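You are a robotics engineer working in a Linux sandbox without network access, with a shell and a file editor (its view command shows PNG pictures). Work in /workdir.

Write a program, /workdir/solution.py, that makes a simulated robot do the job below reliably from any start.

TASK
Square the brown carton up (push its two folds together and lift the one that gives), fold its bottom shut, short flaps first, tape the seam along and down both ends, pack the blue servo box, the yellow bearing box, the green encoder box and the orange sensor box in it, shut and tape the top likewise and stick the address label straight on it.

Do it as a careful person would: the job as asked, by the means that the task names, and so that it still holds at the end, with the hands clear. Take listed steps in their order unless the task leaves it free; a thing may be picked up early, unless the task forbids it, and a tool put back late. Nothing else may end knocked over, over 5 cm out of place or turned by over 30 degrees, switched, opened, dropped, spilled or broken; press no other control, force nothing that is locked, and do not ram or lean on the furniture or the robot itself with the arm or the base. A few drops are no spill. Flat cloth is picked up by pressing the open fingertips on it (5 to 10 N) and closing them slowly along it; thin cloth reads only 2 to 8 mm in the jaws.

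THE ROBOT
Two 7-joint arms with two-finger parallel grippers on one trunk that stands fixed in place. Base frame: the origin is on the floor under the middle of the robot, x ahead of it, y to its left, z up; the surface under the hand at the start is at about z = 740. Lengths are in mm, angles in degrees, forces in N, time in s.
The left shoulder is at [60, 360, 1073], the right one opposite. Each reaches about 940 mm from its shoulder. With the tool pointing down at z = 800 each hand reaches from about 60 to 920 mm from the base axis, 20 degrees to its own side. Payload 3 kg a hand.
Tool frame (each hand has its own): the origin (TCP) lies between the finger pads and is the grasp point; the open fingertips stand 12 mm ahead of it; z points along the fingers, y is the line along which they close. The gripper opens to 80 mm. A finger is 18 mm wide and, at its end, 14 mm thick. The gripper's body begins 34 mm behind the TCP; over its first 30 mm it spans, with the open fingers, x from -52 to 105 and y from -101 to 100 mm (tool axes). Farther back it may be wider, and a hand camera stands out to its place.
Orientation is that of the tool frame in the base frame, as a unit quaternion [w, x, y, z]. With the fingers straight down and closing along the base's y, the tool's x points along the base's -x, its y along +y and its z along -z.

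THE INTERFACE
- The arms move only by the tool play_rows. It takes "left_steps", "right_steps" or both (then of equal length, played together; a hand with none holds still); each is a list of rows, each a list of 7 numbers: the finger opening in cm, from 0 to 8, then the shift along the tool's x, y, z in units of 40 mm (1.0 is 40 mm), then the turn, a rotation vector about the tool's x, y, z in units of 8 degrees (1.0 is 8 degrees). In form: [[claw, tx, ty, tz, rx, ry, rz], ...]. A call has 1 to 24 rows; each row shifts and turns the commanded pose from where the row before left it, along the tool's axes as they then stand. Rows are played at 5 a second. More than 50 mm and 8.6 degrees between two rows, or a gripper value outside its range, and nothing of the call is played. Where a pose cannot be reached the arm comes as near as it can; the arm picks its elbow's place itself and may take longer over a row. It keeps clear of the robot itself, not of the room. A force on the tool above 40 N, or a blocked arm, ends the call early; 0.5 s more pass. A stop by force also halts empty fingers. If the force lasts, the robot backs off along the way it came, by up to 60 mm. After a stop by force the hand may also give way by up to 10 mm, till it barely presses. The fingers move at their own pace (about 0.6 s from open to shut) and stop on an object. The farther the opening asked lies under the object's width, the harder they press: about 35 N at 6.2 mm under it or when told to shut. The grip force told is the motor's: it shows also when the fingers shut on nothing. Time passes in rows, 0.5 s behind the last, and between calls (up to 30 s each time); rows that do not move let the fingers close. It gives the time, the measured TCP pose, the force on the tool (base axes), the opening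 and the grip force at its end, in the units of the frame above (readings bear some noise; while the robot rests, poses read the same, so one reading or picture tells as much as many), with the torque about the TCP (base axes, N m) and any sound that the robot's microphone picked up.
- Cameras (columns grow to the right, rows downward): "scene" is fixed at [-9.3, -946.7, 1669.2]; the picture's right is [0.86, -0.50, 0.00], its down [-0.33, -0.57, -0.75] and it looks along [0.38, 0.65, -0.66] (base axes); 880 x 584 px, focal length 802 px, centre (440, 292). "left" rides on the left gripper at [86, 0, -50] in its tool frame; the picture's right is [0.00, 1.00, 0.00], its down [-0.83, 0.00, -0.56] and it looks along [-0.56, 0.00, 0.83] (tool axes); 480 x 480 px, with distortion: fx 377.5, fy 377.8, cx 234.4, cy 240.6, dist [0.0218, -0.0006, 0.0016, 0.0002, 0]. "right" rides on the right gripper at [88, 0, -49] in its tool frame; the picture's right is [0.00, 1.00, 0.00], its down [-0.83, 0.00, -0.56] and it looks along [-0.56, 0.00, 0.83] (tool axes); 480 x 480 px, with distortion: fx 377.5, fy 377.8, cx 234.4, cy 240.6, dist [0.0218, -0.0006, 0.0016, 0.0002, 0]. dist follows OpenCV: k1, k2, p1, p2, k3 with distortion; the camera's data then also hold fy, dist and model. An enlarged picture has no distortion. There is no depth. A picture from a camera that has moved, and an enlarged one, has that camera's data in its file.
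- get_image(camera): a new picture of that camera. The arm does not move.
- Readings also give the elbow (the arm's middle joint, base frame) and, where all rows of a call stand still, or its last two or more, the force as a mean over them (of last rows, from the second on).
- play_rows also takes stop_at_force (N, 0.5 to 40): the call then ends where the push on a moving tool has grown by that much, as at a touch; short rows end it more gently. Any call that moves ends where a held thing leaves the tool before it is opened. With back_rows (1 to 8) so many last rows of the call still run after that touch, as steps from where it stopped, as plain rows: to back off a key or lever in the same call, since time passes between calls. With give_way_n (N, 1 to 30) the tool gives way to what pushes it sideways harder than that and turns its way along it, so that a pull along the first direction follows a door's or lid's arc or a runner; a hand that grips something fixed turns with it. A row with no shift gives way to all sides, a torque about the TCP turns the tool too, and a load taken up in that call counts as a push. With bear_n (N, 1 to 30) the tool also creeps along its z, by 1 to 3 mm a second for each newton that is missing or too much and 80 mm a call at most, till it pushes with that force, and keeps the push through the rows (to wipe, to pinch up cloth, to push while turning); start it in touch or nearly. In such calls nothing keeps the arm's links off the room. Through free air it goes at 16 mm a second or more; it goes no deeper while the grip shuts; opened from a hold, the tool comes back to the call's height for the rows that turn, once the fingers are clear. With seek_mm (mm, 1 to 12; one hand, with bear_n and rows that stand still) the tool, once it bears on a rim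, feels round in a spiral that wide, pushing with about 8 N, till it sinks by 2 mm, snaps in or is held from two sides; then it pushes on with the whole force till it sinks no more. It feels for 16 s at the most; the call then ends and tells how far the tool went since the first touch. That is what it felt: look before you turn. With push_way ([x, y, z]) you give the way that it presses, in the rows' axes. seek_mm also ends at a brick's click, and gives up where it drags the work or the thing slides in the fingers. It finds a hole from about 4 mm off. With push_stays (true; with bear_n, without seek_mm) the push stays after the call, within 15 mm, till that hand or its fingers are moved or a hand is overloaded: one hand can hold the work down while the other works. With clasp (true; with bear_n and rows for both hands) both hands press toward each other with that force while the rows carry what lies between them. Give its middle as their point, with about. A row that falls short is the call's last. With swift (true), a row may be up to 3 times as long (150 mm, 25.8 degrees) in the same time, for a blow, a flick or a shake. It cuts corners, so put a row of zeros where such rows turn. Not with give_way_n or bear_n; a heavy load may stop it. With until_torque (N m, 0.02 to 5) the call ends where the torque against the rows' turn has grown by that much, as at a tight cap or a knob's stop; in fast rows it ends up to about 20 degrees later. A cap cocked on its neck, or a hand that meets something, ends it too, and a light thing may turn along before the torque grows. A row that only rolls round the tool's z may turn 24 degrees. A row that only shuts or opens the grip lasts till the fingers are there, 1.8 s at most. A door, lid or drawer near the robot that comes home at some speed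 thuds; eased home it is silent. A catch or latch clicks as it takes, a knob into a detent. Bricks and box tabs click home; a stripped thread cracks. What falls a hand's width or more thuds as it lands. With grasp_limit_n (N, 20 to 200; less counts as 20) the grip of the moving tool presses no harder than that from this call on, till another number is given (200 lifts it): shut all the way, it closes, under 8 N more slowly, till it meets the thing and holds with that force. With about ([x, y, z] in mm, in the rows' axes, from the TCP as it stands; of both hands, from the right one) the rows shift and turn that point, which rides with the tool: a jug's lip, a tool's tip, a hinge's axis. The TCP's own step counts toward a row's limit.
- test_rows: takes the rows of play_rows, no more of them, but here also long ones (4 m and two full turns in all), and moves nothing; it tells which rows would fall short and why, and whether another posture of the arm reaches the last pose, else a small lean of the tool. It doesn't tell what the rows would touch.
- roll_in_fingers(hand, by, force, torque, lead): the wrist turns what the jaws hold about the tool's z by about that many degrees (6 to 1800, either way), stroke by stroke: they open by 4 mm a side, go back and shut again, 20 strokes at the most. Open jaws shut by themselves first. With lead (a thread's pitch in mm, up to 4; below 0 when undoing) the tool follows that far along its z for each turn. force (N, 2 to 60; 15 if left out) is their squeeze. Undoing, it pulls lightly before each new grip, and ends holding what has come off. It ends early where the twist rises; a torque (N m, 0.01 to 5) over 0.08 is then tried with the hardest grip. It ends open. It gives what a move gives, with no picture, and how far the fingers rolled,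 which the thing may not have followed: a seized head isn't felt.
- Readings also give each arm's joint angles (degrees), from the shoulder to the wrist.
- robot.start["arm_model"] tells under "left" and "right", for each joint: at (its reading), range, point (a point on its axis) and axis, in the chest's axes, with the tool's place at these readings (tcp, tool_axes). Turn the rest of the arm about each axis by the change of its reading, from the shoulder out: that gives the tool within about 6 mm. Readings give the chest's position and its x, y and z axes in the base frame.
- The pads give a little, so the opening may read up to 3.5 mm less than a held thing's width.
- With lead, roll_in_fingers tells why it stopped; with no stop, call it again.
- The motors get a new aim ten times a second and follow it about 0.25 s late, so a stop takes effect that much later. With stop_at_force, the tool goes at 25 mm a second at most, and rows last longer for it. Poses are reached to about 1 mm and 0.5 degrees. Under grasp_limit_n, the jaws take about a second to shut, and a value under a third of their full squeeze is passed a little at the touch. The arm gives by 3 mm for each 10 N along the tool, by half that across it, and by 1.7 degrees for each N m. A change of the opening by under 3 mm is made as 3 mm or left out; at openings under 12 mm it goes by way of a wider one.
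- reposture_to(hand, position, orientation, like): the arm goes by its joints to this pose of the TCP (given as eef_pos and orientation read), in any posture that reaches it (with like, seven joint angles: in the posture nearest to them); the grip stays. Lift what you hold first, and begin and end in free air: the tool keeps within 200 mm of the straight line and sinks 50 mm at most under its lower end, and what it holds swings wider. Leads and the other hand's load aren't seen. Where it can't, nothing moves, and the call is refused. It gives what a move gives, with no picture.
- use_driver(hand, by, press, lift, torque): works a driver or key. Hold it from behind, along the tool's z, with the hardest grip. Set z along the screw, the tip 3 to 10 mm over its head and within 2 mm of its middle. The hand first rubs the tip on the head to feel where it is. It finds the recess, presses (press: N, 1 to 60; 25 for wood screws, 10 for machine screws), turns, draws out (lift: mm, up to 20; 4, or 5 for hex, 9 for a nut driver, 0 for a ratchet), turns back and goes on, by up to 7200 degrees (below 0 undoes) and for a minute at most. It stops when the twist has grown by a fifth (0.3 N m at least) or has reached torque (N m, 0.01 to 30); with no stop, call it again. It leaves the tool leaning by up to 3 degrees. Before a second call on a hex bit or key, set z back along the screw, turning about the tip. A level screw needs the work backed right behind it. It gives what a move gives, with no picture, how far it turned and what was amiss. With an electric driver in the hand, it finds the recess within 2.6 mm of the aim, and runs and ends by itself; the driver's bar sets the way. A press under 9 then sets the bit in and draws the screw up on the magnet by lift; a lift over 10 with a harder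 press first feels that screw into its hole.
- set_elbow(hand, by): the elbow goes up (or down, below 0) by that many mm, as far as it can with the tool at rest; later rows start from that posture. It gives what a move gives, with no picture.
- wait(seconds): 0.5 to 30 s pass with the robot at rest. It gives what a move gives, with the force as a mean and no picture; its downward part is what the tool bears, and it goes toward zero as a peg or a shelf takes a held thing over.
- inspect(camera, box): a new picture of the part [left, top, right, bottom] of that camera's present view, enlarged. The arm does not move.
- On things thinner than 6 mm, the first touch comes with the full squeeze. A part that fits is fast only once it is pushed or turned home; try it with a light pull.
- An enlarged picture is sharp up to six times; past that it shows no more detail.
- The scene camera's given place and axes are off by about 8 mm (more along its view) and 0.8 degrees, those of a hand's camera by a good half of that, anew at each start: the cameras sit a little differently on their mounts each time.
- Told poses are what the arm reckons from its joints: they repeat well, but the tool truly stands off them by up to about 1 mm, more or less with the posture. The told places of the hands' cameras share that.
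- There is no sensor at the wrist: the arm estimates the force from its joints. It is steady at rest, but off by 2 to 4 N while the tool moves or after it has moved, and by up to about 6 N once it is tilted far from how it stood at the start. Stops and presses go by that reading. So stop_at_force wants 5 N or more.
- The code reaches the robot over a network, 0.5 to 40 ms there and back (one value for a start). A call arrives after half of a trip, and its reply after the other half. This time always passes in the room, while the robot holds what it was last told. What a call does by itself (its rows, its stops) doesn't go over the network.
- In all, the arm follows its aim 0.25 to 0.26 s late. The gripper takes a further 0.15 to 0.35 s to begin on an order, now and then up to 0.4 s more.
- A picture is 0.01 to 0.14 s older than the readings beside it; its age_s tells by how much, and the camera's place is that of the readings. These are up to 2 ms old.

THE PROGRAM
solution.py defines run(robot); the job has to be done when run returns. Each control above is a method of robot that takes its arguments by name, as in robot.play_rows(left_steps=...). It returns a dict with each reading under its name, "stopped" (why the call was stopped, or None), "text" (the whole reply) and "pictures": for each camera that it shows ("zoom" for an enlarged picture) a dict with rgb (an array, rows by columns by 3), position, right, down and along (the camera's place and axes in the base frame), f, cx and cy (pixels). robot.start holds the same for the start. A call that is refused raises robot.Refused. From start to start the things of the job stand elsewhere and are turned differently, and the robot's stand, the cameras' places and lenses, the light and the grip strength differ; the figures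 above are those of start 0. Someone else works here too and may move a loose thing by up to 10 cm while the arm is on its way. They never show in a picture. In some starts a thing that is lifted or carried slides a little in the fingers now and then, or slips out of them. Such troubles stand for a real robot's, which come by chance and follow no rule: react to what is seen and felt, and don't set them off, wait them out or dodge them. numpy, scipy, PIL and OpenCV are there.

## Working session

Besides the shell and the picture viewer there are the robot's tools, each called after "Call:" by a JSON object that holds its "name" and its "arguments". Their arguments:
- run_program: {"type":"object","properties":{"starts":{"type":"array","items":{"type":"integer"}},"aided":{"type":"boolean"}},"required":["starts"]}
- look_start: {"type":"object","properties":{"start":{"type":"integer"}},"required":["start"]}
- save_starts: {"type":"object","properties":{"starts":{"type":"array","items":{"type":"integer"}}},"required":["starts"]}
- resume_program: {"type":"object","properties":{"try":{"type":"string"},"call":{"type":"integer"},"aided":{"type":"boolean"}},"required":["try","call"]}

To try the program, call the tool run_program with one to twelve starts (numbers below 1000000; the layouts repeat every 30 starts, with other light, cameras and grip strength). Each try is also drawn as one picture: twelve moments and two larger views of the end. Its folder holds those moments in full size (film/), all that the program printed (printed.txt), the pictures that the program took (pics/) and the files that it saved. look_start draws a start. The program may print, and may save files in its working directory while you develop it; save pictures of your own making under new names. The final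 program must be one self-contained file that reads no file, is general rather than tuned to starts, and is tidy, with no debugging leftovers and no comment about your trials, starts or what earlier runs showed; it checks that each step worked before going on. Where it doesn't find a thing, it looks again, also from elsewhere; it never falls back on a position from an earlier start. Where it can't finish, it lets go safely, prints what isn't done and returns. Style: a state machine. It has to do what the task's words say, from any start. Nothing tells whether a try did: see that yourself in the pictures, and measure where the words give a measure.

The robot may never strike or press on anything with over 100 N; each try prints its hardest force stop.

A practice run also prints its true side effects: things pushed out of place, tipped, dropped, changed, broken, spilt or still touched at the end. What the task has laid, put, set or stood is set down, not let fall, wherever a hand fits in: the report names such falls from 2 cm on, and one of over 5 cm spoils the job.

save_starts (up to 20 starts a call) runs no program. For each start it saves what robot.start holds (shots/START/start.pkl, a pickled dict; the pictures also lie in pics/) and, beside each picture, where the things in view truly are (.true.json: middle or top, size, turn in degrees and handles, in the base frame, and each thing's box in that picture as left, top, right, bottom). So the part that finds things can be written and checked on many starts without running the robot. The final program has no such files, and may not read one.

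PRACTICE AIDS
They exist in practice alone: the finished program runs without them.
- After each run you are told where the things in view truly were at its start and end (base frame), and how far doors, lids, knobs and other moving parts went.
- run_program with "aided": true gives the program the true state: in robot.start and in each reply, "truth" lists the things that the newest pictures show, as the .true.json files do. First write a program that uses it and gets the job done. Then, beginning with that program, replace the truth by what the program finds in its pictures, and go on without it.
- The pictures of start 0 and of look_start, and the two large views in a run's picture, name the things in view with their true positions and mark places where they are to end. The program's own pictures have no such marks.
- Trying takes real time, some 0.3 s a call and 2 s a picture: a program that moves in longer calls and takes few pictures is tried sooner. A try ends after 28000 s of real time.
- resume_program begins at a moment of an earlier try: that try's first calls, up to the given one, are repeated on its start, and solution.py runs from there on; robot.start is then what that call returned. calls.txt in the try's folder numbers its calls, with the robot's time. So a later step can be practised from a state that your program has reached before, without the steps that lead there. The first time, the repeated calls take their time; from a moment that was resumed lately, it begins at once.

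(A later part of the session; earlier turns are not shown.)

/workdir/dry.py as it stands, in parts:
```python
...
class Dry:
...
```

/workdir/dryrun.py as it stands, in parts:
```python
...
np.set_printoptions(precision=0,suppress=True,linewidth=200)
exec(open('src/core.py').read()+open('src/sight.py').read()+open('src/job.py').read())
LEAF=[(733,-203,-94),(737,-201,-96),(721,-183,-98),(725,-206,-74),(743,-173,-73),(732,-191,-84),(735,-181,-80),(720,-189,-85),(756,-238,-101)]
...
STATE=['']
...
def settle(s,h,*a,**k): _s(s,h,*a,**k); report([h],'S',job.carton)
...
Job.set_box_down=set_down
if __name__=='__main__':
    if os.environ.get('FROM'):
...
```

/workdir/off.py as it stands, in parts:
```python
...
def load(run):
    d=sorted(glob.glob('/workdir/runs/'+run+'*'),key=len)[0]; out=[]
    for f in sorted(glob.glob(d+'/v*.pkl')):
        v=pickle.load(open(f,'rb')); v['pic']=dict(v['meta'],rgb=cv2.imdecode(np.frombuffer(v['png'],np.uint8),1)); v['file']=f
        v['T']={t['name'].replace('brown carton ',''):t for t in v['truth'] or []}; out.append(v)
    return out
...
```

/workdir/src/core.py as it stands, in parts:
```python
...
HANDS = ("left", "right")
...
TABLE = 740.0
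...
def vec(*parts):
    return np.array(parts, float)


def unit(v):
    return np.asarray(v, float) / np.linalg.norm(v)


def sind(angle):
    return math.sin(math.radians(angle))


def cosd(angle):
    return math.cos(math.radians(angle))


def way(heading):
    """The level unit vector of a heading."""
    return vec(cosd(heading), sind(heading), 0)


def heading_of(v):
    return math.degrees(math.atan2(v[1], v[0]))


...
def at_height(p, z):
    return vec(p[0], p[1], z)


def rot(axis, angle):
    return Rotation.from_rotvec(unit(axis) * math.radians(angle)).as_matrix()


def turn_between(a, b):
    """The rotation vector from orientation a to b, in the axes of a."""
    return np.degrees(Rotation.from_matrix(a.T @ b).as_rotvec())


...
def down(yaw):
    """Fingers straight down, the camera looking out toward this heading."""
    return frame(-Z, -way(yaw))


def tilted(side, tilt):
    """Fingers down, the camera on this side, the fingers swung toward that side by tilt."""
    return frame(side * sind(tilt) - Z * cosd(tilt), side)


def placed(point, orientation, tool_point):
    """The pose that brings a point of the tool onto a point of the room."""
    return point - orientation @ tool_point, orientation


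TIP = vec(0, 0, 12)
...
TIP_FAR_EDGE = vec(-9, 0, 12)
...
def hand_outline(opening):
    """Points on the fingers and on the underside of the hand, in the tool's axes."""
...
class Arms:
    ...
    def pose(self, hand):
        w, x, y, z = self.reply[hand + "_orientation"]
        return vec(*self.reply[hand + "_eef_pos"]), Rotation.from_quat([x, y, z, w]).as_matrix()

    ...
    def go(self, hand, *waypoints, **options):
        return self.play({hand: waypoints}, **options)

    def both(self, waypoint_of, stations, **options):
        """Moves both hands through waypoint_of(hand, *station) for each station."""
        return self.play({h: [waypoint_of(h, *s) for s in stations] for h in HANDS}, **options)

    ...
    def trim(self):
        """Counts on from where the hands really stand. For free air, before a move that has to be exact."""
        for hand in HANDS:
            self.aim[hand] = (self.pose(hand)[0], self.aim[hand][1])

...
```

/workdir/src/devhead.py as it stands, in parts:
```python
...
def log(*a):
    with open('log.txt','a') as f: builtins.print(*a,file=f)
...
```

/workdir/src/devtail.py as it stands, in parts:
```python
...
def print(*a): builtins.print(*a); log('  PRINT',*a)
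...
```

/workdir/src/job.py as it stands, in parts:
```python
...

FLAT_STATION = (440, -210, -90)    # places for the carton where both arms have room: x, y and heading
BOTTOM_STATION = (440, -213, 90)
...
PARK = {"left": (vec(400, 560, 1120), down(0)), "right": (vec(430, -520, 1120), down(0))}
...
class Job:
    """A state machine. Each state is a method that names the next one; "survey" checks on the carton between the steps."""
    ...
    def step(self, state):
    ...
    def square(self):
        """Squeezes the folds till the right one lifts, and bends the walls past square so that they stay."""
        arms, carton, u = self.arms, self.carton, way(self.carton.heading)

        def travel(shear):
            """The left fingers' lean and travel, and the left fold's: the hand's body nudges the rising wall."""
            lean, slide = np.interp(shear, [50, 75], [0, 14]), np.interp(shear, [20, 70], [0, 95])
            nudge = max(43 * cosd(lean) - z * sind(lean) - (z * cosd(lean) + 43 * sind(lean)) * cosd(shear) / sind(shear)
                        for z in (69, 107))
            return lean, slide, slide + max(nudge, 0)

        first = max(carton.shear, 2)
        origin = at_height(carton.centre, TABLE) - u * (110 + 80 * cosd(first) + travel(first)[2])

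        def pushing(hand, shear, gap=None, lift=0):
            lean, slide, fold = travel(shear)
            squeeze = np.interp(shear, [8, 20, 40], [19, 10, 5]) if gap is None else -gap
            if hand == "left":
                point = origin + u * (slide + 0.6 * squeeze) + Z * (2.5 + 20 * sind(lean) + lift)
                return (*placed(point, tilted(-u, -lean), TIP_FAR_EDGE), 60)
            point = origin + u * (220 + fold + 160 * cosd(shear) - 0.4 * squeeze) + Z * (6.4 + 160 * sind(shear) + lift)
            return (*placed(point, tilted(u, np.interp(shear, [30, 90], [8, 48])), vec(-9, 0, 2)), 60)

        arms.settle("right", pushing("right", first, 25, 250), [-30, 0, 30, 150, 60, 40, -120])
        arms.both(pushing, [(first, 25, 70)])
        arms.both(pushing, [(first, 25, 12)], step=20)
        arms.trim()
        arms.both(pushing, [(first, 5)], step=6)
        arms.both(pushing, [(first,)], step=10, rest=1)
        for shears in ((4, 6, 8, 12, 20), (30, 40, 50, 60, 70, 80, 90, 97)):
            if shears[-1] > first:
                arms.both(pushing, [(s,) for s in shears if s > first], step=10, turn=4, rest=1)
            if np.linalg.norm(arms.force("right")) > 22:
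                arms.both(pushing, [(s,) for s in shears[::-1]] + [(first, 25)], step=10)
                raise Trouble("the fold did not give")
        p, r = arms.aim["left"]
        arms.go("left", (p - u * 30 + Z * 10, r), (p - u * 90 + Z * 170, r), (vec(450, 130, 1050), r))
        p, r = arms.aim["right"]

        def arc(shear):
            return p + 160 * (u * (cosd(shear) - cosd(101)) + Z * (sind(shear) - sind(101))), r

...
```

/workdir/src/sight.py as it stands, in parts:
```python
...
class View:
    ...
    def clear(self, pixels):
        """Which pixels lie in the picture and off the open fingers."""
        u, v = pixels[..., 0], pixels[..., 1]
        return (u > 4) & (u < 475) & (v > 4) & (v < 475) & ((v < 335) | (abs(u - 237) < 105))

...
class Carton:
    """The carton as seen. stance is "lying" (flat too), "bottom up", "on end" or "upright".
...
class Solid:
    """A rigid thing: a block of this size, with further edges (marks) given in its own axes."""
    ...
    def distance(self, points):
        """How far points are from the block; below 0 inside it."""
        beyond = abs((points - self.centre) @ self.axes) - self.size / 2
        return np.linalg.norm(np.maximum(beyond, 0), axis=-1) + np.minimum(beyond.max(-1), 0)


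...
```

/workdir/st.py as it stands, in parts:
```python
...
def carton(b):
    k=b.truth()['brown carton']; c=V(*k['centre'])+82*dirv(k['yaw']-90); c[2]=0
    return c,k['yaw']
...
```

Call:
{"name": "run_program", "arguments": {"starts": [3,22,34], "aided": true}}

```text
start 3: the program ran to its end; ended at 181 s after 162 calls; force stops 1, the hardest at 40 N; side effects: none; picture: runs/071_start3/film.png
truly, at the start (base frame, mm): blue servo box middle [427.0, 158.0, 769.0], turned -92.0 degrees; brown carton inside top [424.0, -148.0, 823.0], turned -76.0 degrees; yellow bearing box middle [423.0, 63.0, 763.0], turned -92.0 degrees; green encoder box middle [341.0, 162.0, 766.0], turned -92.0 degrees; orange sensor box middle [338.0, 67.0, 767.0], turned -92.0 degrees; address label middle [533.0, 117.0, 815.0], turned -97.0 degrees; brown carton back wall middle [506.0, -292.0, 751.0], turned to 178.0 degrees (shut 90.0, open 0.0); brown carton right wall middle [513.0, -322.0, 745.0], turned to 2.0 degrees (shut 90.0, open 0.0); brown carton back bottom flap middle [417.0, -315.0, 751.0], turned to 0.0 degrees (shut 90.0, open 0.0); brown carton back top flap middle [594.0, -270.0, 751.0], turned to 0.0 degrees (shut 90.0, open 0.0); brown carton right bottom flap middle [428.0, -343.0, 745.0], turned to -0.0 degrees (shut 90.0, open 0.0); brown carton right top flap middle [598.0, -301.0, 745.0], turned to -0.0 degrees (shut 90.0, open 0.0); label feeder middle [578.0, 112.0, 777.0], turned -97.0 degrees; brown carton left wall middle [460.0, -108.0, 748.0], turned to 2.0 degrees (shut 90.0, open 0.0); brown carton front bottom flap middle [378.0, -160.0, 742.0], turned to 0.0 degrees (shut 90.0, open 0.0); brown carton front top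 flap middle [556.0, -115.0, 742.0], turned to 0.0 degrees (shut 90.0, open 0.0)
truly, at the end (base frame, mm): brown carton middle [467.0, -137.0, 742.0], turned -76.0 degrees; blue servo box middle [427.0, 163.0, 769.0], turned -92.0 degrees; brown carton inside top [424.0, -148.0, 823.0], turned -76.0 degrees; yellow bearing box middle [423.0, 62.0, 763.0], turned -92.0 degrees; green encoder box middle [342.0, 162.0, 766.0], turned -92.0 degrees; orange sensor box middle [338.0, 67.0, 767.0], turned -92.0 degrees; address label middle [533.0, 117.0, 815.0], turned -97.0 degrees; picking board middle [377.0, 115.0, 744.0], turned -92.0 degrees; label feeder middle [578.0, 112.0, 777.0], turned -97.0 degrees; brown carton left wall middle [460.0, -108.0, 748.0], turned to 2.0 degrees (shut 90.0, open 0.0); brown carton left top flap middle [544.0, -87.0, 748.0], turned to 0.0 degrees (shut 90.0, open 0.0); brown carton left bottom flap middle [375.0, -129.0, 748.0], turned to 0.0 degrees (shut 90.0, open 0.0); brown carton front top flap middle [556.0, -115.0, 742.0], turned to 0.0 degrees (shut 90.0, open 0.0); brown carton front bottom flap middle [378.0, -160.0, 742.0], turned to 0.0 degrees (shut 90.0, open 0.0); green hose plug middle [406.0, 492.0, 756.0], turned 0.0 degrees; blue hose plug middle [365.0, 492.0, 756.0], turned 0.0 degrees
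truly, parts that move: brown carton back wall turns from 90 (shut) to 0 (open) degrees: 178 at the start, 178 to 178 on the way, 178 at the end; brown carton right wall turns from 90 (shut) to 0 (open) degrees: 2 at the start, 2 to 2 on the way, 2 at the end; brown carton back bottom flap turns from 90 (shut) to 0 (open) degrees: 0 at the start, 0 to 0 on the way, 0 at the end; brown carton back top flap turns from 90 (shut) to 0 (open) degrees: 0 at the start, 0 to 0 on the way, 0 at the end; brown carton right bottom flap turns from 90 (shut) to 0 (open) degrees: -0 at the start, -0 to -0 on the way, -0 at the end; brown carton right top flap turns from 90 (shut) to 0 (open) degrees: -0 at the start, -0 to -0 on the way, -0 at the end; brown carton left wall turns from 90 (shut) to 0 (open) degrees: 2 at the start, 2 to 2 on the way, 2 at the end; brown carton front bottom flap turns from 90 (shut) to 0 (open) degrees: 0 at the start, 0 to 0 on the way, 0 at the end

start 22: the program ran to its end; ended at 199 s after 120 calls; force stops 2, the hardest at 40 N; side effects: green encoder box was let fall 4 cm into its place; picture: runs/071_start22/film.png
truly, at the start (base frame, mm): blue servo box middle [430.0, 195.0, 769.0], turned -84.0 degrees; brown carton inside top [446.0, -135.0, 823.0], turned -114.0 degrees; yellow bearing box middle [440.0, 101.0, 763.0], turned -84.0 degrees; green encoder box middle [345.0, 186.0, 766.0], turned -84.0 degrees; orange sensor box middle [355.0, 91.0, 767.0], turned -84.0 degrees; address label middle [525.0, 99.0, 815.0], turned -93.0 degrees; label feeder middle [570.0, 97.0, 777.0], turned -93.0 degrees; picking board middle [387.0, 145.0, 744.0], turned -84.0 degrees; brown carton back top flap middle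 [507.0, -336.0, 751.0], turned to 0.0 degrees (shut 90.0, open 0.0); brown carton back wall middle [423.0, -299.0, 751.0], turned to 178.0 degrees (shut 90.0, open 0.0); brown carton right top flap middle [491.0, -362.0, 745.0], turned to -0.0 degrees (shut 90.0, open 0.0); brown carton right wall middle [411.0, -327.0, 745.0], turned to 2.0 degrees (shut 90.0, open 0.0); brown carton front top flap middle [571.0, -189.0, 742.0], turned to 0.0 degrees (shut 90.0, open 0.0); brown carton left top flap middle [579.0, -160.0, 748.0], turned to 0.0 degrees (shut 90.0, open 0.0); carton leaflet middle [773.0, -215.0, 873.0], turned -92.0 degrees; brown carton left wall middle [499.0, -125.0, 748.0], turned to 2.0 degrees (shut 90.0, open 0.0)
truly, at the end (base frame, mm): brown carton middle [487.0, -153.0, 742.0], turned -114.0 degrees; blue servo box middle [431.0, 196.0, 769.0], turned -84.0 degrees; brown carton inside top [446.0, -135.0, 823.0], turned -114.0 degrees; yellow bearing box middle [440.0, 101.0, 763.0], turned -84.0 degrees; green encoder box middle [341.0, 190.0, 766.0], turned -82.0 degrees; orange sensor box middle [353.0, 91.0, 767.0], turned -84.0 degrees; address label middle [503.0, 123.0, 778.0], turned -97.0 degrees; picking board middle [387.0, 145.0, 744.0], turned -84.0 degrees; label feeder middle [570.0, 97.0, 777.0], turned -93.0 degrees; brown carton left bottom flap middle [419.0, -90.0, 748.0], turned to 0.0 degrees (shut 90.0, open 0.0); brown carton front bottom flap middle [403.0, -116.0, 742.0], turned to 0.0 degrees (shut 90.0, open 0.0); brown carton left wall middle [499.0, -125.0, 748.0], turned to 2.0 degrees (shut 90.0, open 0.0); brown carton left top flap middle [579.0, -160.0, 748.0], turned to 0.0 degrees (shut 90.0, open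 0.0); brown carton front top flap middle [571.0, -189.0, 742.0], turned to 0.0 degrees (shut 90.0, open 0.0); green hose plug middle [406.0, 492.0, 756.0], turned 0.0 degrees; red hose plug middle [447.0, 492.0, 756.0], turned 0.0 degrees
truly, parts that move: brown carton back top flap turns from 90 (shut) to 0 (open) degrees: 0 at the start, 0 to 0 on the way, 0 at the end; brown carton back wall turns from 90 (shut) to 0 (open) degrees: 178 at the start, 178 to 178 on the way, 178 at the end; brown carton right top flap turns from 90 (shut) to 0 (open) degrees: -0 at the start, -0 to -0 on the way, -0 at the end; brown carton right wall turns from 90 (shut) to 0 (open) degrees: 2 at the start, 2 to 2 on the way, 2 at the end; brown carton front top flap turns from 90 (shut) to 0 (open) degrees: 0 at the start, 0 to 0 on the way, 0 at the end; brown carton left top flap turns from 90 (shut) to 0 (open) degrees: 0 at the start, 0 to 0 on the way, 0 at the end; brown carton left wall turns from 90 (shut) to 0 (open) degrees: 2 at the start, 2 to 2 on the way, 2 at the end; brown carton left bottom flap turns from 90 (shut) to 0 (open) degrees: 0 at the start, 0 to 0 on the way, 0 at the end

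start 34: the program ran to its end; ended at 211 s after 130 calls; force stops 3, the hardest at 44 N; side effects: sp sensor was dropped, not set down; orange sensor box was let fall 9 cm into its place; picture: runs/071_start34/film.png
truly, at the start (base frame, mm): blue servo box middle [421.0, 180.0, 769.0], turned -83.0 degrees; brown carton inside top [358.0, -110.0, 823.0], turned -102.0 degrees; yellow bearing box middle [433.0, 86.0, 763.0], turned -83.0 degrees; green encoder box middle [336.0, 169.0, 766.0], turned -83.0 degrees; orange sensor box middle [348.0, 75.0, 767.0], turned -83.0 degrees; address label middle [549.0, 120.0, 815.0], turned -112.0 degrees; carton leaflet middle [790.0, -194.0, 873.0], turned -91.0 degrees; label feeder middle [591.0, 103.0, 777.0], turned -112.0 degrees; picking board middle [379.0, 129.0, 744.0], turned -83.0 degrees; brown carton back top flap middle [458.0, -295.0, 751.0], turned to 0.0 degrees (shut 90.0, open 0.0); brown carton right top flap middle [447.0, -324.0, 745.0], turned to -0.0 degrees (shut 90.0, open 0.0); brown carton front top flap middle [491.0, -139.0, 742.0], turned to 0.0 degrees (shut 90.0, open 0.0); brown carton left top flap middle [494.0, -109.0, 748.0], turned to 0.0 degrees (shut 90.0, open 0.0); red hose plug middle [447.0, 492.0, 756.0], turned 0.0 degrees; brown carton back wall middle [368.0, -276.0, 751.0], turned to 178.0 degrees (shut 90.0, open 0.0); green hose plug middle [406.0, 492.0, 756.0], turned 0.0 degrees
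truly, at the end (base frame, mm): brown carton middle [402.0, -120.0, 742.0], turned -102.0 degrees; blue servo box middle [426.0, 181.0, 769.0], turned -83.0 degrees; brown carton inside top [358.0, -110.0, 823.0], turned -102.0 degrees; yellow bearing box middle [437.0, 84.0, 763.0], turned -84.0 degrees; green encoder box middle [338.0, 169.0, 766.0], turned -83.0 degrees; orange sensor box middle [355.0, 75.0, 767.0], turned -84.0 degrees; address label middle [549.0, 120.0, 815.0], turned -112.0 degrees; picking board middle [379.0, 129.0, 744.0], turned -83.0 degrees; label feeder middle [591.0, 103.0, 777.0], turned -112.0 degrees; brown carton left wall middle [408.0, -90.0, 748.0], turned to 2.0 degrees (shut 90.0, open 0.0); brown carton left bottom flap middle [323.0, -72.0, 748.0], turned to 0.0 degrees (shut 90.0, open 0.0); brown carton left top flap middle [494.0, -109.0, 748.0], turned to 0.0 degrees (shut 90.0, open 0.0); brown carton front bottom flap middle [313.0, -101.0, 742.0], turned to 0.0 degrees (shut 90.0, open 0.0); brown carton front top flap middle [491.0, -139.0, 742.0], turned to 0.0 degrees (shut 90.0, open 0.0); blue hose plug middle [365.0, 492.0, 756.0], turned 0.0 degrees; yellow hose plug middle [324.0, 492.0, 756.0], turned 0.0 degrees
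truly, parts that move: brown carton back top flap turns from 90 (shut) to 0 (open) degrees: 0 at the start, 0 to 0 on the way, 0 at the end; brown carton right top flap turns from 90 (shut) to 0 (open) degrees: -0 at the start, -0 to -0 on the way, -0 at the end; brown carton front top flap turns from 90 (shut) to 0 (open) degrees: 0 at the start, 0 to 0 on the way, 0 at the end; brown carton left top flap turns from 90 (shut) to 0 (open) degrees: 0 at the start, 0 to 0 on the way, 0 at the end; brown carton back wall turns from 90 (shut) to 0 (open) degrees: 178 at the start, 178 to 178 on the way, 178 at the end; brown carton right wall turns from 90 (shut) to 0 (open) degrees: 2 at the start, 2 to 2 on the way, 2 at the end; brown carton left wall turns from 90 (shut) to 0 (open) degrees: 2 at the start, 2 to 2 on the way, 2 at the end; brown carton left bottom flap turns from 90 (shut) to 0 (open) degrees: 0 at the start, 0 to 0 on the way, 0 at the end
```

```bash
cd /workdir; python3 - <<'EOF'
import glob,re
for d in sorted(glob.glob('runs/071*')):
    print(d,end='')
    for l in open(d+'/log.txt'):
        if ' gf ' in l and 'op 80' not in l and 'op 79' not in l: print('\n',re.search(r'op \S+ gf \S+',l).group(0),end=' ')
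        if 'HELD' in l: m=re.search(r'HELD (\S+) (\S+) .*\[(.*)\]\), (\d+)',l); print(m and '%s:%d/%s'%(m.group(2),float(m.group(3).split(',')[2]),m.group(4)),end=' ')
        if 'LOST' in l or 'SKIP' in l: print(l[:60].strip(),end=' ')
    print()
EOF
```

```text
runs/071_start22
 op 41.8 gf 24.9 1.3:-60/0 LOST green 1.9 stopped in row 1 (right hand): the held thi 
 op 44.9 gf 25.1 1.3:0/0 3.0:0/0 4.7:0/0 6.5:0/0 8.2:0/0 
 op 47.8 gf 24.4 1.4:0/0 2.9:0/0 4.7:0/0 6.4:0/0 8.2:0/0 LOST yellow 26.1 stopped in row 5 (right hand): the force 
 op 41.8 gf 32.3 1.4:0/0 2.9:0/0 4.7:0/0 6.4:0/0 8.2:0/0 
 op 44.9 gf 32.0 1.3:0/0 2.9:0/0 4.6:0/0 6.4:0/0 8.1:0/0 
 op 47.8 gf 32.4 LOST orange 1.3 stopped in row 4 (right hand): the held th LOST yellow 16.6 stopped in row 4 (right hand): the force 
runs/071_start3
 op 61.8 gf 24.1 1.3:0/0 2.8:0/0 4.6:0/0 6.4:0/0 8.1:0/0 
 op 69.8 gf 24.2 1.3:0/0 2.9:0/0 4.7:0/0 6.4:0/0 8.2:0/0 
 op 47.8 gf 23.8 1.3:0/0 2.9:0/0 4.7:0/0 6.4:0/0 8.2:0/0 
 op 51.8 gf 23.9 1.4:0/0 2.9:0/0 4.7:0/0 6.4:0/0 8.2:-1/0 
 op 61.8 gf 29.6 1.3:0/0 2.9:0/0 4.6:0/1 6.4:0/0 8.1:0/0 
 op 69.8 gf 30.1 1.3:0/0 2.9:0/0 4.7:0/0 6.4:0/0 8.2:0/0 
 op 47.8 gf 30.0 1.3:0/0 2.9:0/0 4.6:0/0 6.4:0/0 8.3:0/0 
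 op 51.8 gf 29.9 1.3:-1/0 2.9:0/0 4.6:0/0 6.4:0/0 8.1:0/0 
 op 76.5 gf 0.1 
runs/071_start34
 op 41.7 gf 23.5 1.5:0/0 3.1:0/0 4.8:0/0 6.6:0/0 8.3:0/0 
 op 45.0 gf 23.1 1.3:0/0 2.9:0/0 4.6:0/0 6.4:0/0 8.1:0/0 
 op 47.7 gf 23.0 1.3:0/0 LOST orange 2.7 stopped in row 5 (right hand): the held th LOST yellow 17.9 stopped in row 5 (right hand): the force 
 op 41.7 gf 29.2 1.3:0/0 2.8:0/0 4.6:0/0 6.3:0/0 8.1:0/0 
 op 44.7 gf 29.1 1.4:0/0 3.0:0/0 4.8:0/0 6.7:0/0 8.4:0/0 LOST orange 30.7 stopped in row 5 (right hand): the force 
 op 52.5 gf 28.8 1.3:-13/5 2.9:-13/5 4.6:-14/4 6.4:-13/5 8.1:-13/4 
```

```bash
cd /workdir
python3 - <<'EOF'
import pickle
L=pickle.load(open('layouts.pkl','rb')); print(type(L),len(L))
k=list(L)[0] if isinstance(L,dict) else 0
for n,t in L[k].items(): print(n,str(t)[:150])
print([ (s,[n for n in ('label feeder','red tape gun','picking board','green encoder box','yellow bearing box','carton leaflet') if n not in L[s]]) for s in L])
EOF
awk '/== #.* square/,/== #.* recover/' runs/066_start34/log.txt | head -22 | cut -c1-150
```

```text
<class 'dict'> 30
blue servo box {'name': 'blue servo box', 'centre': [451.0, 172.0, 769.0], 'size': [70.0, 45.0, 40.0], 'yaw': -107.0, 'tilt': 0, 'foot_top_z': [749.0, 789.0], 'box':
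brown carton inside {'name': 'brown carton inside', 'top': [358.0, -162.0, 823.0], 'size': [208.0, 148.0], 'yaw': -86.0}
yellow bearing box {'name': 'yellow bearing box', 'centre': [423.0, 81.0, 763.0], 'size': [52.0, 52.0, 28.0], 'yaw': -107.0, 'tilt': 0, 'foot_top_z': [749.0, 777.0], 'bo
green encoder box {'name': 'green encoder box', 'centre': [368.0, 197.0, 766.0], 'size': [62.0, 42.0, 34.0], 'yaw': -107.0, 'tilt': 0, 'foot_top_z': [749.0, 783.0]}
orange sensor box {'name': 'orange sensor box', 'centre': [341.0, 106.0, 767.0], 'size': [48.0, 48.0, 36.0], 'yaw': -107.0, 'tilt': 0, 'foot_top_z': [749.0, 785.0]}
address label {'name': 'address label', 'centre': [556.0, 138.0, 815.0], 'size': [50.0, 75.0, 0.0], 'yaw': -76.0, 'tilt': 0, 'foot_top_z': [815.0, 816.0], 'box': [7
label feeder {'name': 'label feeder', 'centre': [600.0, 149.0, 777.0], 'size': [120.0, 118.0, 75.0], 'yaw': -76.0, 'tilt': 0, 'foot_top_z': [740.0, 815.0], 'box': 
picking board {'name': 'picking board', 'centre': [391.0, 143.0, 744.0], 'size': [190.0, 190.0, 9.0], 'yaw': -107.0, 'tilt': 0, 'foot_top_z': [740.0, 749.0], 'box':
brown carton back top flap {'name': 'brown carton back top flap', 'centre': [506.0, -312.0, 751.0], 'handles': [[538.0, -309.0, 751.0]], 'moves': 'turns', 'axis': [-0.08, 1.0, 0
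brown carton right top flap {'name': 'brown carton right top flap', 'centre': [504.0, -342.0, 745.0], 'handles': [[537.0, -339.0, 745.0]], 'moves': 'turns', 'axis': [0.08, -1.0, 
brown carton back wall {'name': 'brown carton back wall', 'centre': [415.0, -318.0, 751.0], 'moves': 'turns', 'axis': [-1.0, -0.08, 0.0], 'pivot': [423.0, -428.0, 749.0], 'n
brown carton right wall {'name': 'brown carton right wall', 'centre': [417.0, -349.0, 745.0], 'moves': 'turns', 'axis': [-1.0, -0.08, 0.0], 'pivot': [411.0, -269.0, 743.0], '
carton leaflet {'name': 'carton leaflet', 'centre': [782.0, -169.0, 873.0], 'size': [420.0, 193.0, 265.0], 'yaw': -86.0, 'tilt': 0, 'foot_top_z': [740.0, 1005.0], 'b
red tape gun {'name': 'red tape gun', 'centre': [435.0, -515.0, 769.0], 'size': [307.0, 125.0, 58.0], 'yaw': -2.0, 'tilt': 0, 'foot_top_z': [740.0, 798.0], 'handle
brown carton front top flap {'name': 'brown carton front top flap', 'centre': [494.0, -152.0, 742.0], 'handles': [[526.0, -150.0, 742.0]], 'moves': 'turns', 'axis': [0.08, -1.0, 
brown carton left top flap {'name': 'brown carton left top flap', 'centre': [488.0, -122.0, 748.0], 'handles': [[520.0, -120.0, 748.0]], 'moves': 'turns', 'axis': [-0.08, 1.0, -
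[(0, []), (1, ['picking board']), (2, ['red tape gun']), (3, ['red tape gun', 'picking board', 'carton leaflet']), (4, ['red tape gun', 'carton leaflet']), (5, ['label feeder', 'red tape gun', 'picking board']), (6, ['picking board']), (7, ['picking board']), (8, ['red tape gun', 'picking board']), (9, ['red tape gun']), (10, ['red tape gun', 'picking board']), (11, ['red tape gun']), (12, ['red tape gun']), (13, ['red tape gun']), (14, ['red tape gun']), (15, ['red tape gun', 'picking board']), (16, ['red tape gun', 'carton leaflet']), (17, ['red tape gun', 'picking board', 'carton leaflet']), (18, ['red tape gun', 'picking board']), (19, ['red tape gun', 'picking board', 'carton leaflet']), (20, []), (21, ['red tape gun', 'picking board']), (22, ['red tape gun']), (23, ['picking board']), (24, ['red tape gun']), (25, ['red tape gun']), (26, ['red tape gun']), (27, ['red tape gun', 'picking board']), (28, ['red tape gun', 'picking board', 'carton leaflet']), (29, ['red tape gun', 'picking board'])]
== #5 square t=75 call 35 cpu 17
78.9 square:902 Sr [ 442 -420 1005] e [-0.3  0.3 -0.5] F [-0.3  0.5 -0.2] op 79.8 q [-46, -31, 41, 154, 15, 50, -109]
81.0 square:903 l [439   3 824] e [ 0.  -0.2 -0.6] F [-0.6  1.8  0. ] op 60.0 q [45, 21, -1, 133, 1, 26, -47]
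81.0 square:903 r [ 442 -420  825] e [-0.2 -0.1 -0.1] F [ 0.2 -0.7 -2. ] op 59.7 q [-67, 11, 52, 156, -48, 22, -59]
82.2 square:904 l [439   3 766] e [-0.1 -0.4  0.4] F [-0.8  1.   0.4] op 60.0 q [44, 29, 0, 131, 1, 19, -47]
82.2 square:904 r [ 442 -420  767] e [-0.3 -0.   0.5] F [-1.5  0.4 -0.4] op 59.7 q [-55, 25, 37, 149, -72, 23, -41]
83.3 square:906 l [439  -9 754] e [0.1 0.1 0.2] F [-0.2  0.3 -0.3] op 60.0 q [45, 32, 0, 129, 1, 19, -46]
83.3 square:906 r [ 442 -412  755] e [ 0.6  0.2 -0.2] F [ 0.3 -0.5 -1.6] op 59.7 q [-52, 27, 35, 148, -76, 23, -37]
84.5 square:907 l [440 -24 754] e [ 1.   8.7 -0.4] F [-1.7 22.3  5.5] op 60.0 q [46, 33, -1, 128, 0, 20, -45]
84.5 square:907 r [ 442 -402  755] e [ 0.2 -7.9 -0. ] F [  0.1 -21.7  -1. ] op 59.7 q [-52, 27, 35, 148, -76, 24, -36]
86.8 square:910 l [439 -18 754] e [ 0.3  4.4 -0.5] F [-1.  11.6  2.7] op 60.0 q [45, 32, -1, 128, 1, 20, -46]
86.8 square:910 r [ 442 -396  804] e [-0.1 -4.2  0.1] F [  1.9 -12.1   0.6] op 59.7 q [-58, 16, 45, 154, -58, 23, -49]
  ?? stopped in row 6 (left hand) the force on the tool passed its limit at 40 N (the readings are from after the stop); the commanded pose is now the
  stopped: stopped in row 6 (left hand): the force on the tool passed its limit at 40 N (the readings are from after the stop); the commanded pose is 
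88.5 square:910 l [440 -38 754] e [0. 0. 0.] F [-3.5  4.3  5.9] op 60.0 q [47, 34, -1, 124, 0, 22, -43]
88.5 square:910 r [ 442 -408  843] e [0. 0. 0.] F [ 0.  -3.4  0.7] op 59.7 q [-64, 5, 55, 157, -41, 24, -61]
  PRINT square: stopped in row 6 (left hand): the force on the tool passed its limit at 40 N (the readings are from after the stop); the commanded pos
== #6 recover t=88 call 44 cpu 17
== #10 square t=135 call 66 cpu 20
137.9 square:902 Sr [ 442 -421 1005] e [ 0.2 -0.1 -0.1] F [ 0.8  0.3 -1.6] op 79.8 q [-46, -30, 41, 154, 15, 50, -110]
140.2 square:903 l [439   2 824] e [-0.2  0.1  0.1] F [ 0.7 -0.1  0.1] op 60.0 q [44, 21, -1, 133, 0, 26, -46]
140.2 square:903 r [ 442 -421  825] e [ 0.4  0.5 -0.1] F [ 0.1 -0.5 -1.4] op 59.7 q [-65, 11, 51, 155, -47, 22, -60]
```

```bash
cd /workdir && python3 - <<'EOF'
s=open('src/job.py').read()
s=s.replace("FLAT_STATION = (440, -210, -90)","FLAT_STATION = (405, -210, -90)")
old=s[s.index("        first = max(carton.shear, 2)\n"):s.index("        for shears in ((4, 6")]
new='''        first, table = max(carton.shear, 2), TABLE
        origin = at_height(carton.centre, 0) - u * (110 + 80 * cosd(first) + travel(first)[2])

        def pushing(hand, shear, gap=None, lift=0):
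            lean, slide, fold = travel(shear)
            squeeze = np.interp(shear, [8, 20, 40], [19, 10, 5]) if gap is None else -gap
            if hand == "left":
                point = origin + u * (slide + 0.6 * squeeze) + Z * (table + 2.5 + 20 * sind(lean) + lift)
                return (*placed(point, tilted(-u, -lean), TIP_FAR_EDGE), 60)
            point = origin + u * (220 + fold + 160 * cosd(shear) - 0.4 * squeeze) + Z * (TABLE + 6.4 + 160 * sind(shear) + lift)
            return (*placed(point, tilted(u, np.interp(shear, [30, 90], [8, 48])), vec(-9, 0, 2)), 60)

        arms.settle("right", pushing("right", first, 25, 250), [-30, 0, 30, 150, 60, 40, -120])
        arms.both(pushing, [(first, 25, 70)])
        arms.both(pushing, [(first, 25, 12), (first, 10, 5)], step=15)
        if first < 50:
            arms.go("left", pushing("left", first, 10, -5.5), step=2, rest=1)
            table = min(arms.pose("left")[0][2] - TIP[2], TABLE + 3)
        arms.both(pushing, [(first, 10)], step=6, rest=1)
        arms.trim()
        arms.both(pushing, [(first,)], step=10, rest=1)
'''
s=s.replace(old,new)
s=s.replace('''        """Squeezes the folds till the right one lifts, and bends the walls past square so that they stay."""''','''        """Squeezes the folds till the right one lifts, and bends the walls past square so that they stay.

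        The left fingertips have to slide just over the table, so they feel for it first.
        """''')
open('src/job.py','w').write(s)
EOF
cat > lay.py <<'EOF'
# hand against the true layouts, for the early states
import sys,pickle,glob,re,io,contextlib
sys.argv=[sys.argv[0],'none']+sys.argv[1:]
states=sys.argv[2].split(','); sys.argv=sys.argv[:2]
from dryrun import *
import dryrun
LAY=pickle.load(open('layouts.pkl','rb')); GUNS={}
for f in sorted(glob.glob('runs/06[0-6]*/log.txt')):
    m=re.search(r'GUN v\d+ \[\s*(\S+)\s+(\S+)\s+\S+\s*\] h(\S+)',open(f).read())
    if m: GUNS.setdefault(int(f.split('start')[1].split('/')[0])%30,[float(x) for x in m.groups()])
def hand(p,R,op):
    P=[(x,y,z) for x in(-20,20) for y in range(-100,101,10) for z in(-34,-70)]+[(x,y,-36) for x in range(20,106,10) for y in(-18,18)]
    return p+np.r_[hand_outline(op),P]@R.T
def things(s):
    T=LAY[s]; out={}
    S=lambda t:Solid(vec(*t['centre']),rot(Z,t['yaw']),vec(*t['size']),[])
    for n,t in T.items():
        if n.endswith('box') or n in('label feeder','picking board','address label'): out[n.split()[-1 if 'box' not in n else 0]]=S(t)
    if 'board' not in out: y=T['yellow bearing box']; out['board']=Solid(at_height(vec(*y['centre'])-way(y['yaw'])*49-way(y['yaw']+90)*48,744.5),rot(Z,y['yaw']),vec(190,190,9),[])
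    if s in GUNS:
        x,y,h=GUNS[s]; out['roll']=Solid(vec(x,y,769)+rot(Z,h)@vec(124.5,25.5,0),rot(Z,h),vec(100,109,58),[]); out['handle']=Solid(vec(x,y,769),rot(Z,h),vec(128,21,26),[])
    return out
REC=[]; _n=Dry.note
def note(s): _n(s); REC.append((dryrun.STATE[0],{h:(*fk(h,s.q[h])[:2],s.op[h]) for h in HANDS}))
Dry.note=note
for s in sorted(LAY):
    T=LAY[s]; t=T['brown carton right wall'] if 'brown carton right wall' in T else None
    if not t: print(s,'no wall'); continue
    u=np.cross(-vec(*t['axis']),Z); c=vec(*t['pivot'])+unit(u)*-30
    job.carton=Carton('lying',c[0],c[1],heading_of(u),2); REC.clear()
    with contextlib.redirect_stdout(io.StringIO()):
        job.step('withdraw'); job.step('survey')
        for st in states: job.step(st); job.step('survey')
    m={}
    for st,hs in REC:
        if st in states:
            for h in hs:
                P=hand(*hs[h])
                for n,o in things(s).items(): m[st,h[0],n]=min(m.get((st,h[0],n),99),o.distance(P).min())
    print(s,' '.join('%s/%s/%s=%.0f'%(k[0][:6],k[1],k[2],v) for k,v in m.items() if v<9))
EOF
timeout 560 python3 lay.py slide_flat,square,stand_bottom_up
```

```text
0 square/l/yellow=8 square/r/roll=1
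1 square/l/yellow=8 square/r/roll=-0
2 no wall
3 square/l/yellow=8 square/l/board=6
4 square/l/yellow=8
5 square/l/yellow=8
6 square/l/yellow=0 square/l/board=4 square/r/roll=6
7 no wall
8 square/l/yellow=8 square/r/roll=5
9 square/l/yellow=8 square/l/orange=-0
10 square/l/yellow=8
11 square/l/yellow=8 square/r/roll=5
12 square/l/yellow=5 square/l/board=6
13 no wall
14 square/l/yellow=8 square/l/orange=8
15 square/l/yellow=8 square/l/orange=5
16 no wall
17 square/l/yellow=8 square/l/board=7 square/r/roll=4
18 square/l/yellow=8 square/l/board=6
19 no wall
20 square/l/yellow=8
21 no wall
22 square/l/yellow=8 square/l/orange=6
23 square/l/yellow=8
24 square/l/yellow=8
25 no wall
26 square/l/yellow=8 square/l/orange=-0 square/l/board=4
27 square/l/yellow=8 square/r/roll=5
28 square/l/yellow=8 square/r/roll=6
29 square/l/yellow=8 square/r/roll=4
```

```bash
cd /workdir && timeout 500 python3 dryrun.py 2>&1 | cut -c1-130 | grep -v "^== count" | head -70
```

```text
== calibrate t=0
  calibrate:811 r [ 484.  114. 1076.] q [23, 16, 23, 100, 15, 65, 110] lim=9
== slide_flat t=39
  slide_flat:871 r [ 389. -322.  807.] q [-24, 5, 26, 164, -31, 15, -38] lim=7
  slide_flat:872 l [444. -70. 771.] q [51, 35, -2, 117, -8, 31, -54] feed=7
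  slide_flat:873 l [444. -70. 759.] q [50, 37, -2, 117, -9, 30, -53] feed=0
  slide_flat:874 l [405. -82. 759.] q [56, 35, -3, 119, -4, 31, -34] feed=0
  slide_flat:874 r [ 440. -338.  762.] q [-20, 20, 15, 152, -55, 14, -41] gun=11
== square t=56
  square:906 r [ 405. -419.  825.] q [-117, -5, 109, 165, -13, 12, -85] lim=8 DRIFT
  square:907 l [405.  -5. 760.] q [48, 29, -1, 134, 2, 17, -45] board=5 feed=8
  square:907 r [ 405. -413.  760.] q [-156, -20, 156, 162, 13, 0, -101] lim=7 gun=11 DRIFT
  square:909 l [405.  -5. 749.] q [48, 30, -1, 134, 2, 16, -45] board=-4 feed=8
  square:911 l [405.  -5. 752.] q [48, 30, -1, 134, 2, 16, -45] board=-2 feed=8
  square:911 r [ 405. -413.  755.] q [-157, -21, 158, 161, 13, -1, -101] lim=5 gun=6 DRIFT
  square:913 l [405. -22. 752.] q [49, 31, -1, 132, 2, 17, -43] board=-2
  square:913 r [ 405. -401.  755.] q [-155, -21, 158, 162, 14, -1, -100] lim=6 gun=6 DRIFT
  square:916 l [405. -17. 752.] q [48, 31, -1, 132, 1, 17, -43] board=-2
  square:916 r [ 405. -395.  804.] q [-127, -11, 129, 165, 5, 8, -93] lim=8 gun=12 DRIFT
  square:916 l [ 405. -106.  754.] q [39, 37, 13, 125, 8, 8, -48] arms=54 board=-11
  square:916 r [ 405. -353.  913.] q [-58, -39, 85, 159, -9, 45, -64] lim=8 arms=54 DRIFT
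  square:921 l [ 450.  130. 1050.] q [13, -18, 13, 143, 22, 51, -77] board=-16
  square:927 r [ 405. -266.  865.] q [-66, -38, 104, 150, -4, 49, -55]  DRIFT
  square:929 r [ 405. -375.  916.] q [-58, -37, 82, 160, -13, 42, -63]  DRIFT
  square:930 r [ 405. -390.  976.] q [-48, -42, 67, 161, -13, 49, -72]  DRIFT
== stand_bottom_up t=98
  clasp_and_turn:961 r [ 385. -395.  862.] q [-25, 31, -12, 137, 56, 103, -8] gun=12
  clasp_and_turn:962 r [ 385. -381.  862.] q [-24, 30, -12, 138, 57, 101, -8] gun=12
  clasp_and_turn:965 l [479. -92. 920.] q [8, 31, 26, 126, 113, 67, 92] feed=14
  clasp_and_turn:969 l [479. -92. 891.] q [8, 35, 25, 124, 113, 67, 90] board=10 feed=2
  clasp_and_turn:969 r [ 479. -334.  891.] q [-14, 30, -10, 131, 69, 102, 91] gun=2
  clasp_and_turn:970 l [479. -80. 891.] q [7, 35, 25, 126, 112, 68, 90] board=5 feed=-8
  clasp_and_turn:970 r [ 479. -346.  891.] q [-15, 30, -11, 130, 68, 103, 91] gun=-4
== fold_both_short_flaps t=134
  fold_both_short_flaps:1036 l [440. -76. 900.] q [40, 19, 9, 121, -4, 41, 52] arms=58
  fold_both_short_flaps:1036 r [ 440. -350.  900.] q [-26, -11, 29, 159, 11, 31, -6] arms=58
== steer t=158
== fold_long_flaps t=175
  fold_long_flaps:1079 l [ 411. -165.  947.] q [42, 17, 13, 124, -17, 18, 20] arms=44
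  fold_long_flaps:1079 r [ 469. -235.  947.] q [5, -3, 6, 142, 24, 56, -135] arms=44
  fold_long_flaps:1080 l [ 409. -163.  932.] q [43, 18, 12, 125, -19, 16, 21] arms=46
  fold_long_flaps:1080 r [ 471. -237.  932.] q [5, -2, 6, 142, 24, 53, -136] arms=46
  fold_long_flaps:1082 l [ 347.  -89. 1064.] q [41, -11, 17, 139, 0, 30, 8] arms=47
  fold_long_flaps:1082 r [ 533. -311. 1064.] q [0, -4, 0, 123, 17, 76, -137] arms=47
== take_gun t=195
  take_gun:1125 r [ 406. -556.  769.] q [-51, 21, 19, 158, 6, -6, -44] gun=3
  take_gun:1130 r [ 522. -545.  919.] q [-12, 32, -4, 98, -14, 98, -17] gun=3
== tape t=216
  tape:1161 Sl [ 331. -213. 1086.] q [74, 16, -8, 95, -6, 71, 108] arms=49
  tape:1162 l [ 370. -259. 1001.] q [72, 30, -8, 86, -4, 66, 106] arms=23
  tape:1163 l [ 370. -259.  930.] q [72, 35, -8, 89, -4, 58, 107] arms=28
  tape:1164 r [ 548. -110. 1124.] q [-28, 25, 40, 102, 53, 101, 46] arms=48
  roll:1155 r [ 543. -113. 1054.] q [-26, 29, 38, 106, 50, 97, 40] arms=31
  roll:1155 r [ 529. -125. 1054.] q [-28, 27, 37, 109, 50, 98, 38] arms=31
  roll:1155 r [ 526. -128. 1099.] q [-29, 22, 37, 108, 53, 102, 41] arms=32
  roll:1155 r [ 484. -163. 1108.] q [-33, 11, 36, 118, 56, 106, 23] arms=37
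  tape:1169 l [ 370. -259.  960.] q [72, 33, -8, 88, -4, 61, 107] arms=24
  tape:1171 l [ 400. -153.  954.] q [58, 14, -5, 133, -25, 2, 28] arms=38
  roll:1155 r [ 409. -226. 1099.] q [-38, -1, 30, 132, 53, 114, 5] arms=25
  tape:1174 Sr [ 409. -226. 1099.] q [-5, -1, -3, 132, 53, 114, 5] arms=25 carton=-56
  roll:1155 r [ 261. -350. 1055.] q [-15, -12, -17, 152, 30, 118, -35] arms=24
  roll:1155 r [ 208. -394.  972.] q [-18, 3, -23, 154, 20, 111, -76] butt=38
  roll:1155 r [ 220. -385.  936.] q [-17, 10, -21, 153, 23, 106, -77] butt=45
  roll:1155 r [ 212. -391.  953.] q [-18, 6, -23, 154, 21, 108, -70] butt=45
  roll:1155 r [ 320. -301. 1184.] q [-12, -18, -7, 137, 43, 130, 29] butt=45
== return_gun t=278
  return_gun:1138 r [ 406. -556.  770.] q [-51, 21, 21, 158, 17, -5, -53] gun=3
  return_gun:1141 r [ 444. -552. 1040.] q [-14, -8, -8, 130, -10, 76, -23] gun=3
== check_tape t=298
== swing t=308
```

```bash
cd /workdir && cat > lay.py <<'EOF'
# hand against the true layouts, for the early states (no kinematics)
import sys,pickle,glob,re,io,contextlib
import numpy as np
SRC=open('src/core.py').read()+open('src/sight.py').read()+open('src/job.py').read()
exec(SRC)
LAY=pickle.load(open('layouts.pkl','rb')); GUNS={}
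for f in sorted(glob.glob('runs/0[56]*/log.txt')):
    m=re.search(r'GUN v\d+ \[\s*(\S+)\s+(\S+)\s+\S+\s*\] h(\S+)',open(f).read())
    if m: GUNS.setdefault(int(f.split('start')[1].split('/')[0])%30,[float(x) for x in m.groups()])
BODY=np.array([(x,y,z) for x in(-20,20) for y in range(-100,101,10) for z in(-34,-70)]+[(x,y,-36) for x in range(20,106,10) for y in(-18,18)])
def things(s):
    T=LAY[s]; out={}
    S=lambda t:Solid(vec(*t['centre']),rot(Z,t['yaw']),vec(*t['size']),[])
    for n,t in T.items():
        if n.endswith('box') or n in('label feeder','picking board','address label'): out[n.split()[-1 if 'box' not in n else 0]]=S(t)
    if 'board' not in out: y=T['yellow bearing box']; out['board']=Solid(at_height(vec(*y['centre'])-way(y['yaw'])*49-way(y['yaw']+90)*48,744.5),rot(Z,y['yaw']),vec(190,190,9),[])
    if s in GUNS:
        x,y,h=GUNS[s]
        for k in (0,30,60): out['roll%d'%k]=Solid(vec(x,y,769)+rot(Z,h)@vec(124.5,25.5,0),rot(Z,h+k),vec(105,28,52),[]); out['roll%d'%(k+90)]=replace(out['roll%d'%k],axes=rot(Z,h+k+90))
        out['handle']=Solid(vec(x,y,769),rot(Z,h),vec(128,21,26),[])
    return out
TH={s:things(s) for s in LAY}
class Fake(Arms):
    def __init__(s): s.aim=dict(PARK); s.jaws={h:80 for h in HANDS}; s.rec=[]
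    def pose(s,h): return s.aim[h]
    def force(s,h): return np.zeros(3)
    def wait(s,t): pass
    def settle(s,h,pose,like=None): s.aim[h]=pose[:2]
    def play(s,paths,**k):
        for h in paths:
            for p,r,*j in paths[h]:
                p0,r0=s.aim[h]; s.jaws[h]=j[0] if j else s.jaws[h]; n=int(np.linalg.norm(p-p0)/8)+1; w=np.radians(turn_between(r0,r))
                for i in range(1,n+1):
                    q=p0+(p-p0)*i/n
                    if q[2]<900: s.rec.append((h,q+np.r_[hand_outline(s.jaws[h]),BODY]@(r0@Rotation.from_rotvec(w*i/n).as_matrix()).T))
                s.aim[h]=(p,r)
def check(carton,states,starts=None,lim=6):
    job=Job.__new__(Job); job.arms=Fake(); job.carton=carton; out={}
    for st in states:
        job.arms.rec=[]; getattr(job,st)()
        for h in HANDS:
            P=[p for k,p in job.arms.rec if k==h]
            for s in starts or LAY:
                for n,o in TH[s].items():
                    d=o.distance(np.concatenate(P)).min() if P else 99
                    if d<lim: k=(st[:6],h[0],n[:4]); out.setdefault(k,{}); out[k][s]=min(out[k].get(s,99),round(d))
    return out
if __name__=='__main__':
    for st in eval(sys.argv[1]):
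        print(st)
        for k,v in check(Carton('lying',*st,2),['square','stand_bottom_up']).items(): print('   ',*k,v)
EOF
sed -i 's/(first, 25, 70)\])/(first, 14, 70)])/; s/\[(first, 25, 12), (first, 10, 5)\]/[(first, 14, 12), (first, 10, 5)]/' src/job.py
python3 lay.py "[(440,-210,-90),(430,-210,-90),(430,-212,-83),(435,-215,-86),(440,-218,-90)]"
```

```text
(440, -210, -90)
    square l yell {6: 0, 12: 5, 16: 2}
    square l feed {16: -4}
    square r roll {0: 3, 1: 3, 3: 6, 7: 5, 11: 3, 12: 4, 13: 6, 17: 6, 18: 6, 19: 4, 20: 4, 21: 4, 23: 5, 24: 6}
(430, -210, -90)
    square l yell {6: 1, 12: 5, 16: 1}
    square l boar {6: 3}
    square l feed {16: -4}
    square r roll {0: 4, 1: 3, 7: 6, 11: 5, 12: 5, 13: 6, 17: 6, 19: 6, 21: 5}
(430, -212, -83)
    square l oran {4: 4, 7: 0, 9: 0, 14: 0, 15: 0, 18: 4, 20: 1, 21: 2, 22: 0, 24: 4, 25: 3, 26: 0}
    square l yell {6: 2, 16: 3}
    square l boar {6: 2, 16: 5}
    square r roll {0: 4, 1: 3, 3: 4, 7: 5, 11: 1, 12: 4, 13: 6, 15: 6, 17: 6, 18: 4, 19: 4, 20: 4, 21: 3, 23: 4, 24: 4}
(435, -215, -86)
    square l yell {6: 4, 16: 6}
    square l feed {16: -2}
    square r roll {0: 3, 1: 1, 3: 4, 7: 4, 8: 6, 11: 1, 12: 3, 13: 6, 15: 6, 17: 5, 18: 4, 19: 4, 20: 4, 21: 3, 23: 3, 24: 4}
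(440, -218, -90)
    square l feed {16: 3}
    square r roll {0: 2, 1: 1, 3: 4, 7: 4, 8: 6, 11: 1, 12: 3, 13: 4, 17: 4, 18: 5, 19: 4, 20: 4, 21: 3, 23: 4, 24: 4}
```

```bash
cd /workdir && python3 - <<'EOF'
s=open('src/job.py').read()
s=s.replace("FLAT_STATION = (405, -210, -90)","FLAT_STATION = (440, -212, -90)")
s=s.replace("lean, slide = np.interp(shear, [50, 75], [0, 14]), np.interp","lean, slide = np.interp(shear, [20, 40, 50, 75], [-8, 0, 0, 14]), np.interp")
old=s[s.index("        def pushing(hand, shear, gap=None"):s.index("        for shears in ((4, 6")]
new='''        def pushing(hand, shear, gap=0, lift=0):
            lean, slide, fold = travel(shear)
            squeeze = 0 if gap else np.interp(shear, [8, 20, 40], [19, 10, 5])
            if hand == "left":
                point = origin + u * (slide + 0.6 * squeeze - gap) + Z * (table + 2.5 + 20 * sind(max(lean, 0)) + lift)
                return (*placed(point, tilted(-u, -lean), TIP_FAR_EDGE), 60)
            point = origin + u * (220 + fold + 160 * cosd(shear) - 0.4 * squeeze + gap)
            point += Z * (TABLE + 6.4 + 160 * sind(shear) + lift)
            return (*placed(point, tilted(u, np.interp(shear, [30, 90], [8, 48])), vec(-9, 0, 2)), 60)

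        arms.settle("right", pushing("right", first, 8, 250), [-30, 0, 30, 150, 60, 40, -120])
        arms.both(pushing, [(first, 8, 70)])
        arms.both(pushing, [(first, 8, 12), (first, 7, 5)], step=15)
        if first < 20:
            arms.go("left", pushing("left", first, 7, -5.5), step=2, rest=1)
            p, r = arms.pose("left")
            table = min((p + r @ TIP_FAR_EDGE)[2], TABLE + 3)
        arms.both(pushing, [(first, 5)], step=6, rest=1)
        arms.trim()
        arms.both(pushing, [(first,)], step=10, rest=1)
'''
s=s.replace(old,new)
s=s.replace("for s in shears[::-1]] + [(first, 25)], step=10)","for s in shears[::-1]] + [(first, 8)], step=10)")
open('src/job.py','w').write(s)
EOF
python3 lay.py "[(440,-212,-90),(440,-209,-90),(440,-216,-90)]"; sed -n '/def square/,/return "survey"/p' src/job.py | sed -n 6,20p
```

```text
(440, -212, -90)
    square l yell {6: 2, 16: 4}
    square l feed {16: 4}
    square r roll {0: 3, 1: 1, 3: 5, 7: 4, 11: 3, 12: 4, 13: 6, 17: 6, 18: 6, 19: 4, 20: 4, 21: 3, 23: 4, 24: 6}
(440, -209, -90)
    square l yell {6: -1, 12: 4, 16: 1}
    square l boar {6: 5, 16: 5}
    square l feed {16: 1}
    square r roll {0: 3, 1: 3, 3: 6, 7: 5, 11: 3, 12: 4, 13: 6, 17: 6, 18: 6, 19: 4, 20: 4, 21: 4, 23: 5, 24: 6}
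(440, -216, -90)
    square l yell {6: 6}
    square r roll {0: 3, 1: 1, 3: 4, 7: 4, 8: 6, 11: 2, 12: 3, 13: 4, 17: 4, 18: 5, 19: 4, 20: 4, 21: 3, 23: 4, 24: 5}
        arms, carton, u = self.arms, self.carton, way(self.carton.heading)

        def travel(shear):
            """The left fingers' lean and travel, and the left fold's: the hand's body nudges the rising wall."""
            lean, slide = np.interp(shear, [20, 40, 50, 75], [-8, 0, 0, 14]), np.interp(shear, [20, 70], [0, 95])
            nudge = max(43 * cosd(lean) - z * sind(lean) - (z * cosd(lean) + 43 * sind(lean)) * cosd(shear) / sind(shear)
                        for z in (69, 107))
            return lean, slide, slide + max(nudge, 0)

        first, table = max(carton.shear, 2), TABLE
        origin = at_height(carton.centre, 0) - u * (110 + 80 * cosd(first) + travel(first)[2])

        def pushing(hand, shear, gap=0, lift=0):
            lean, slide, fold = travel(shear)
            squeeze = 0 if gap else np.interp(shear, [8, 20, 40], [19, 10, 5])
```

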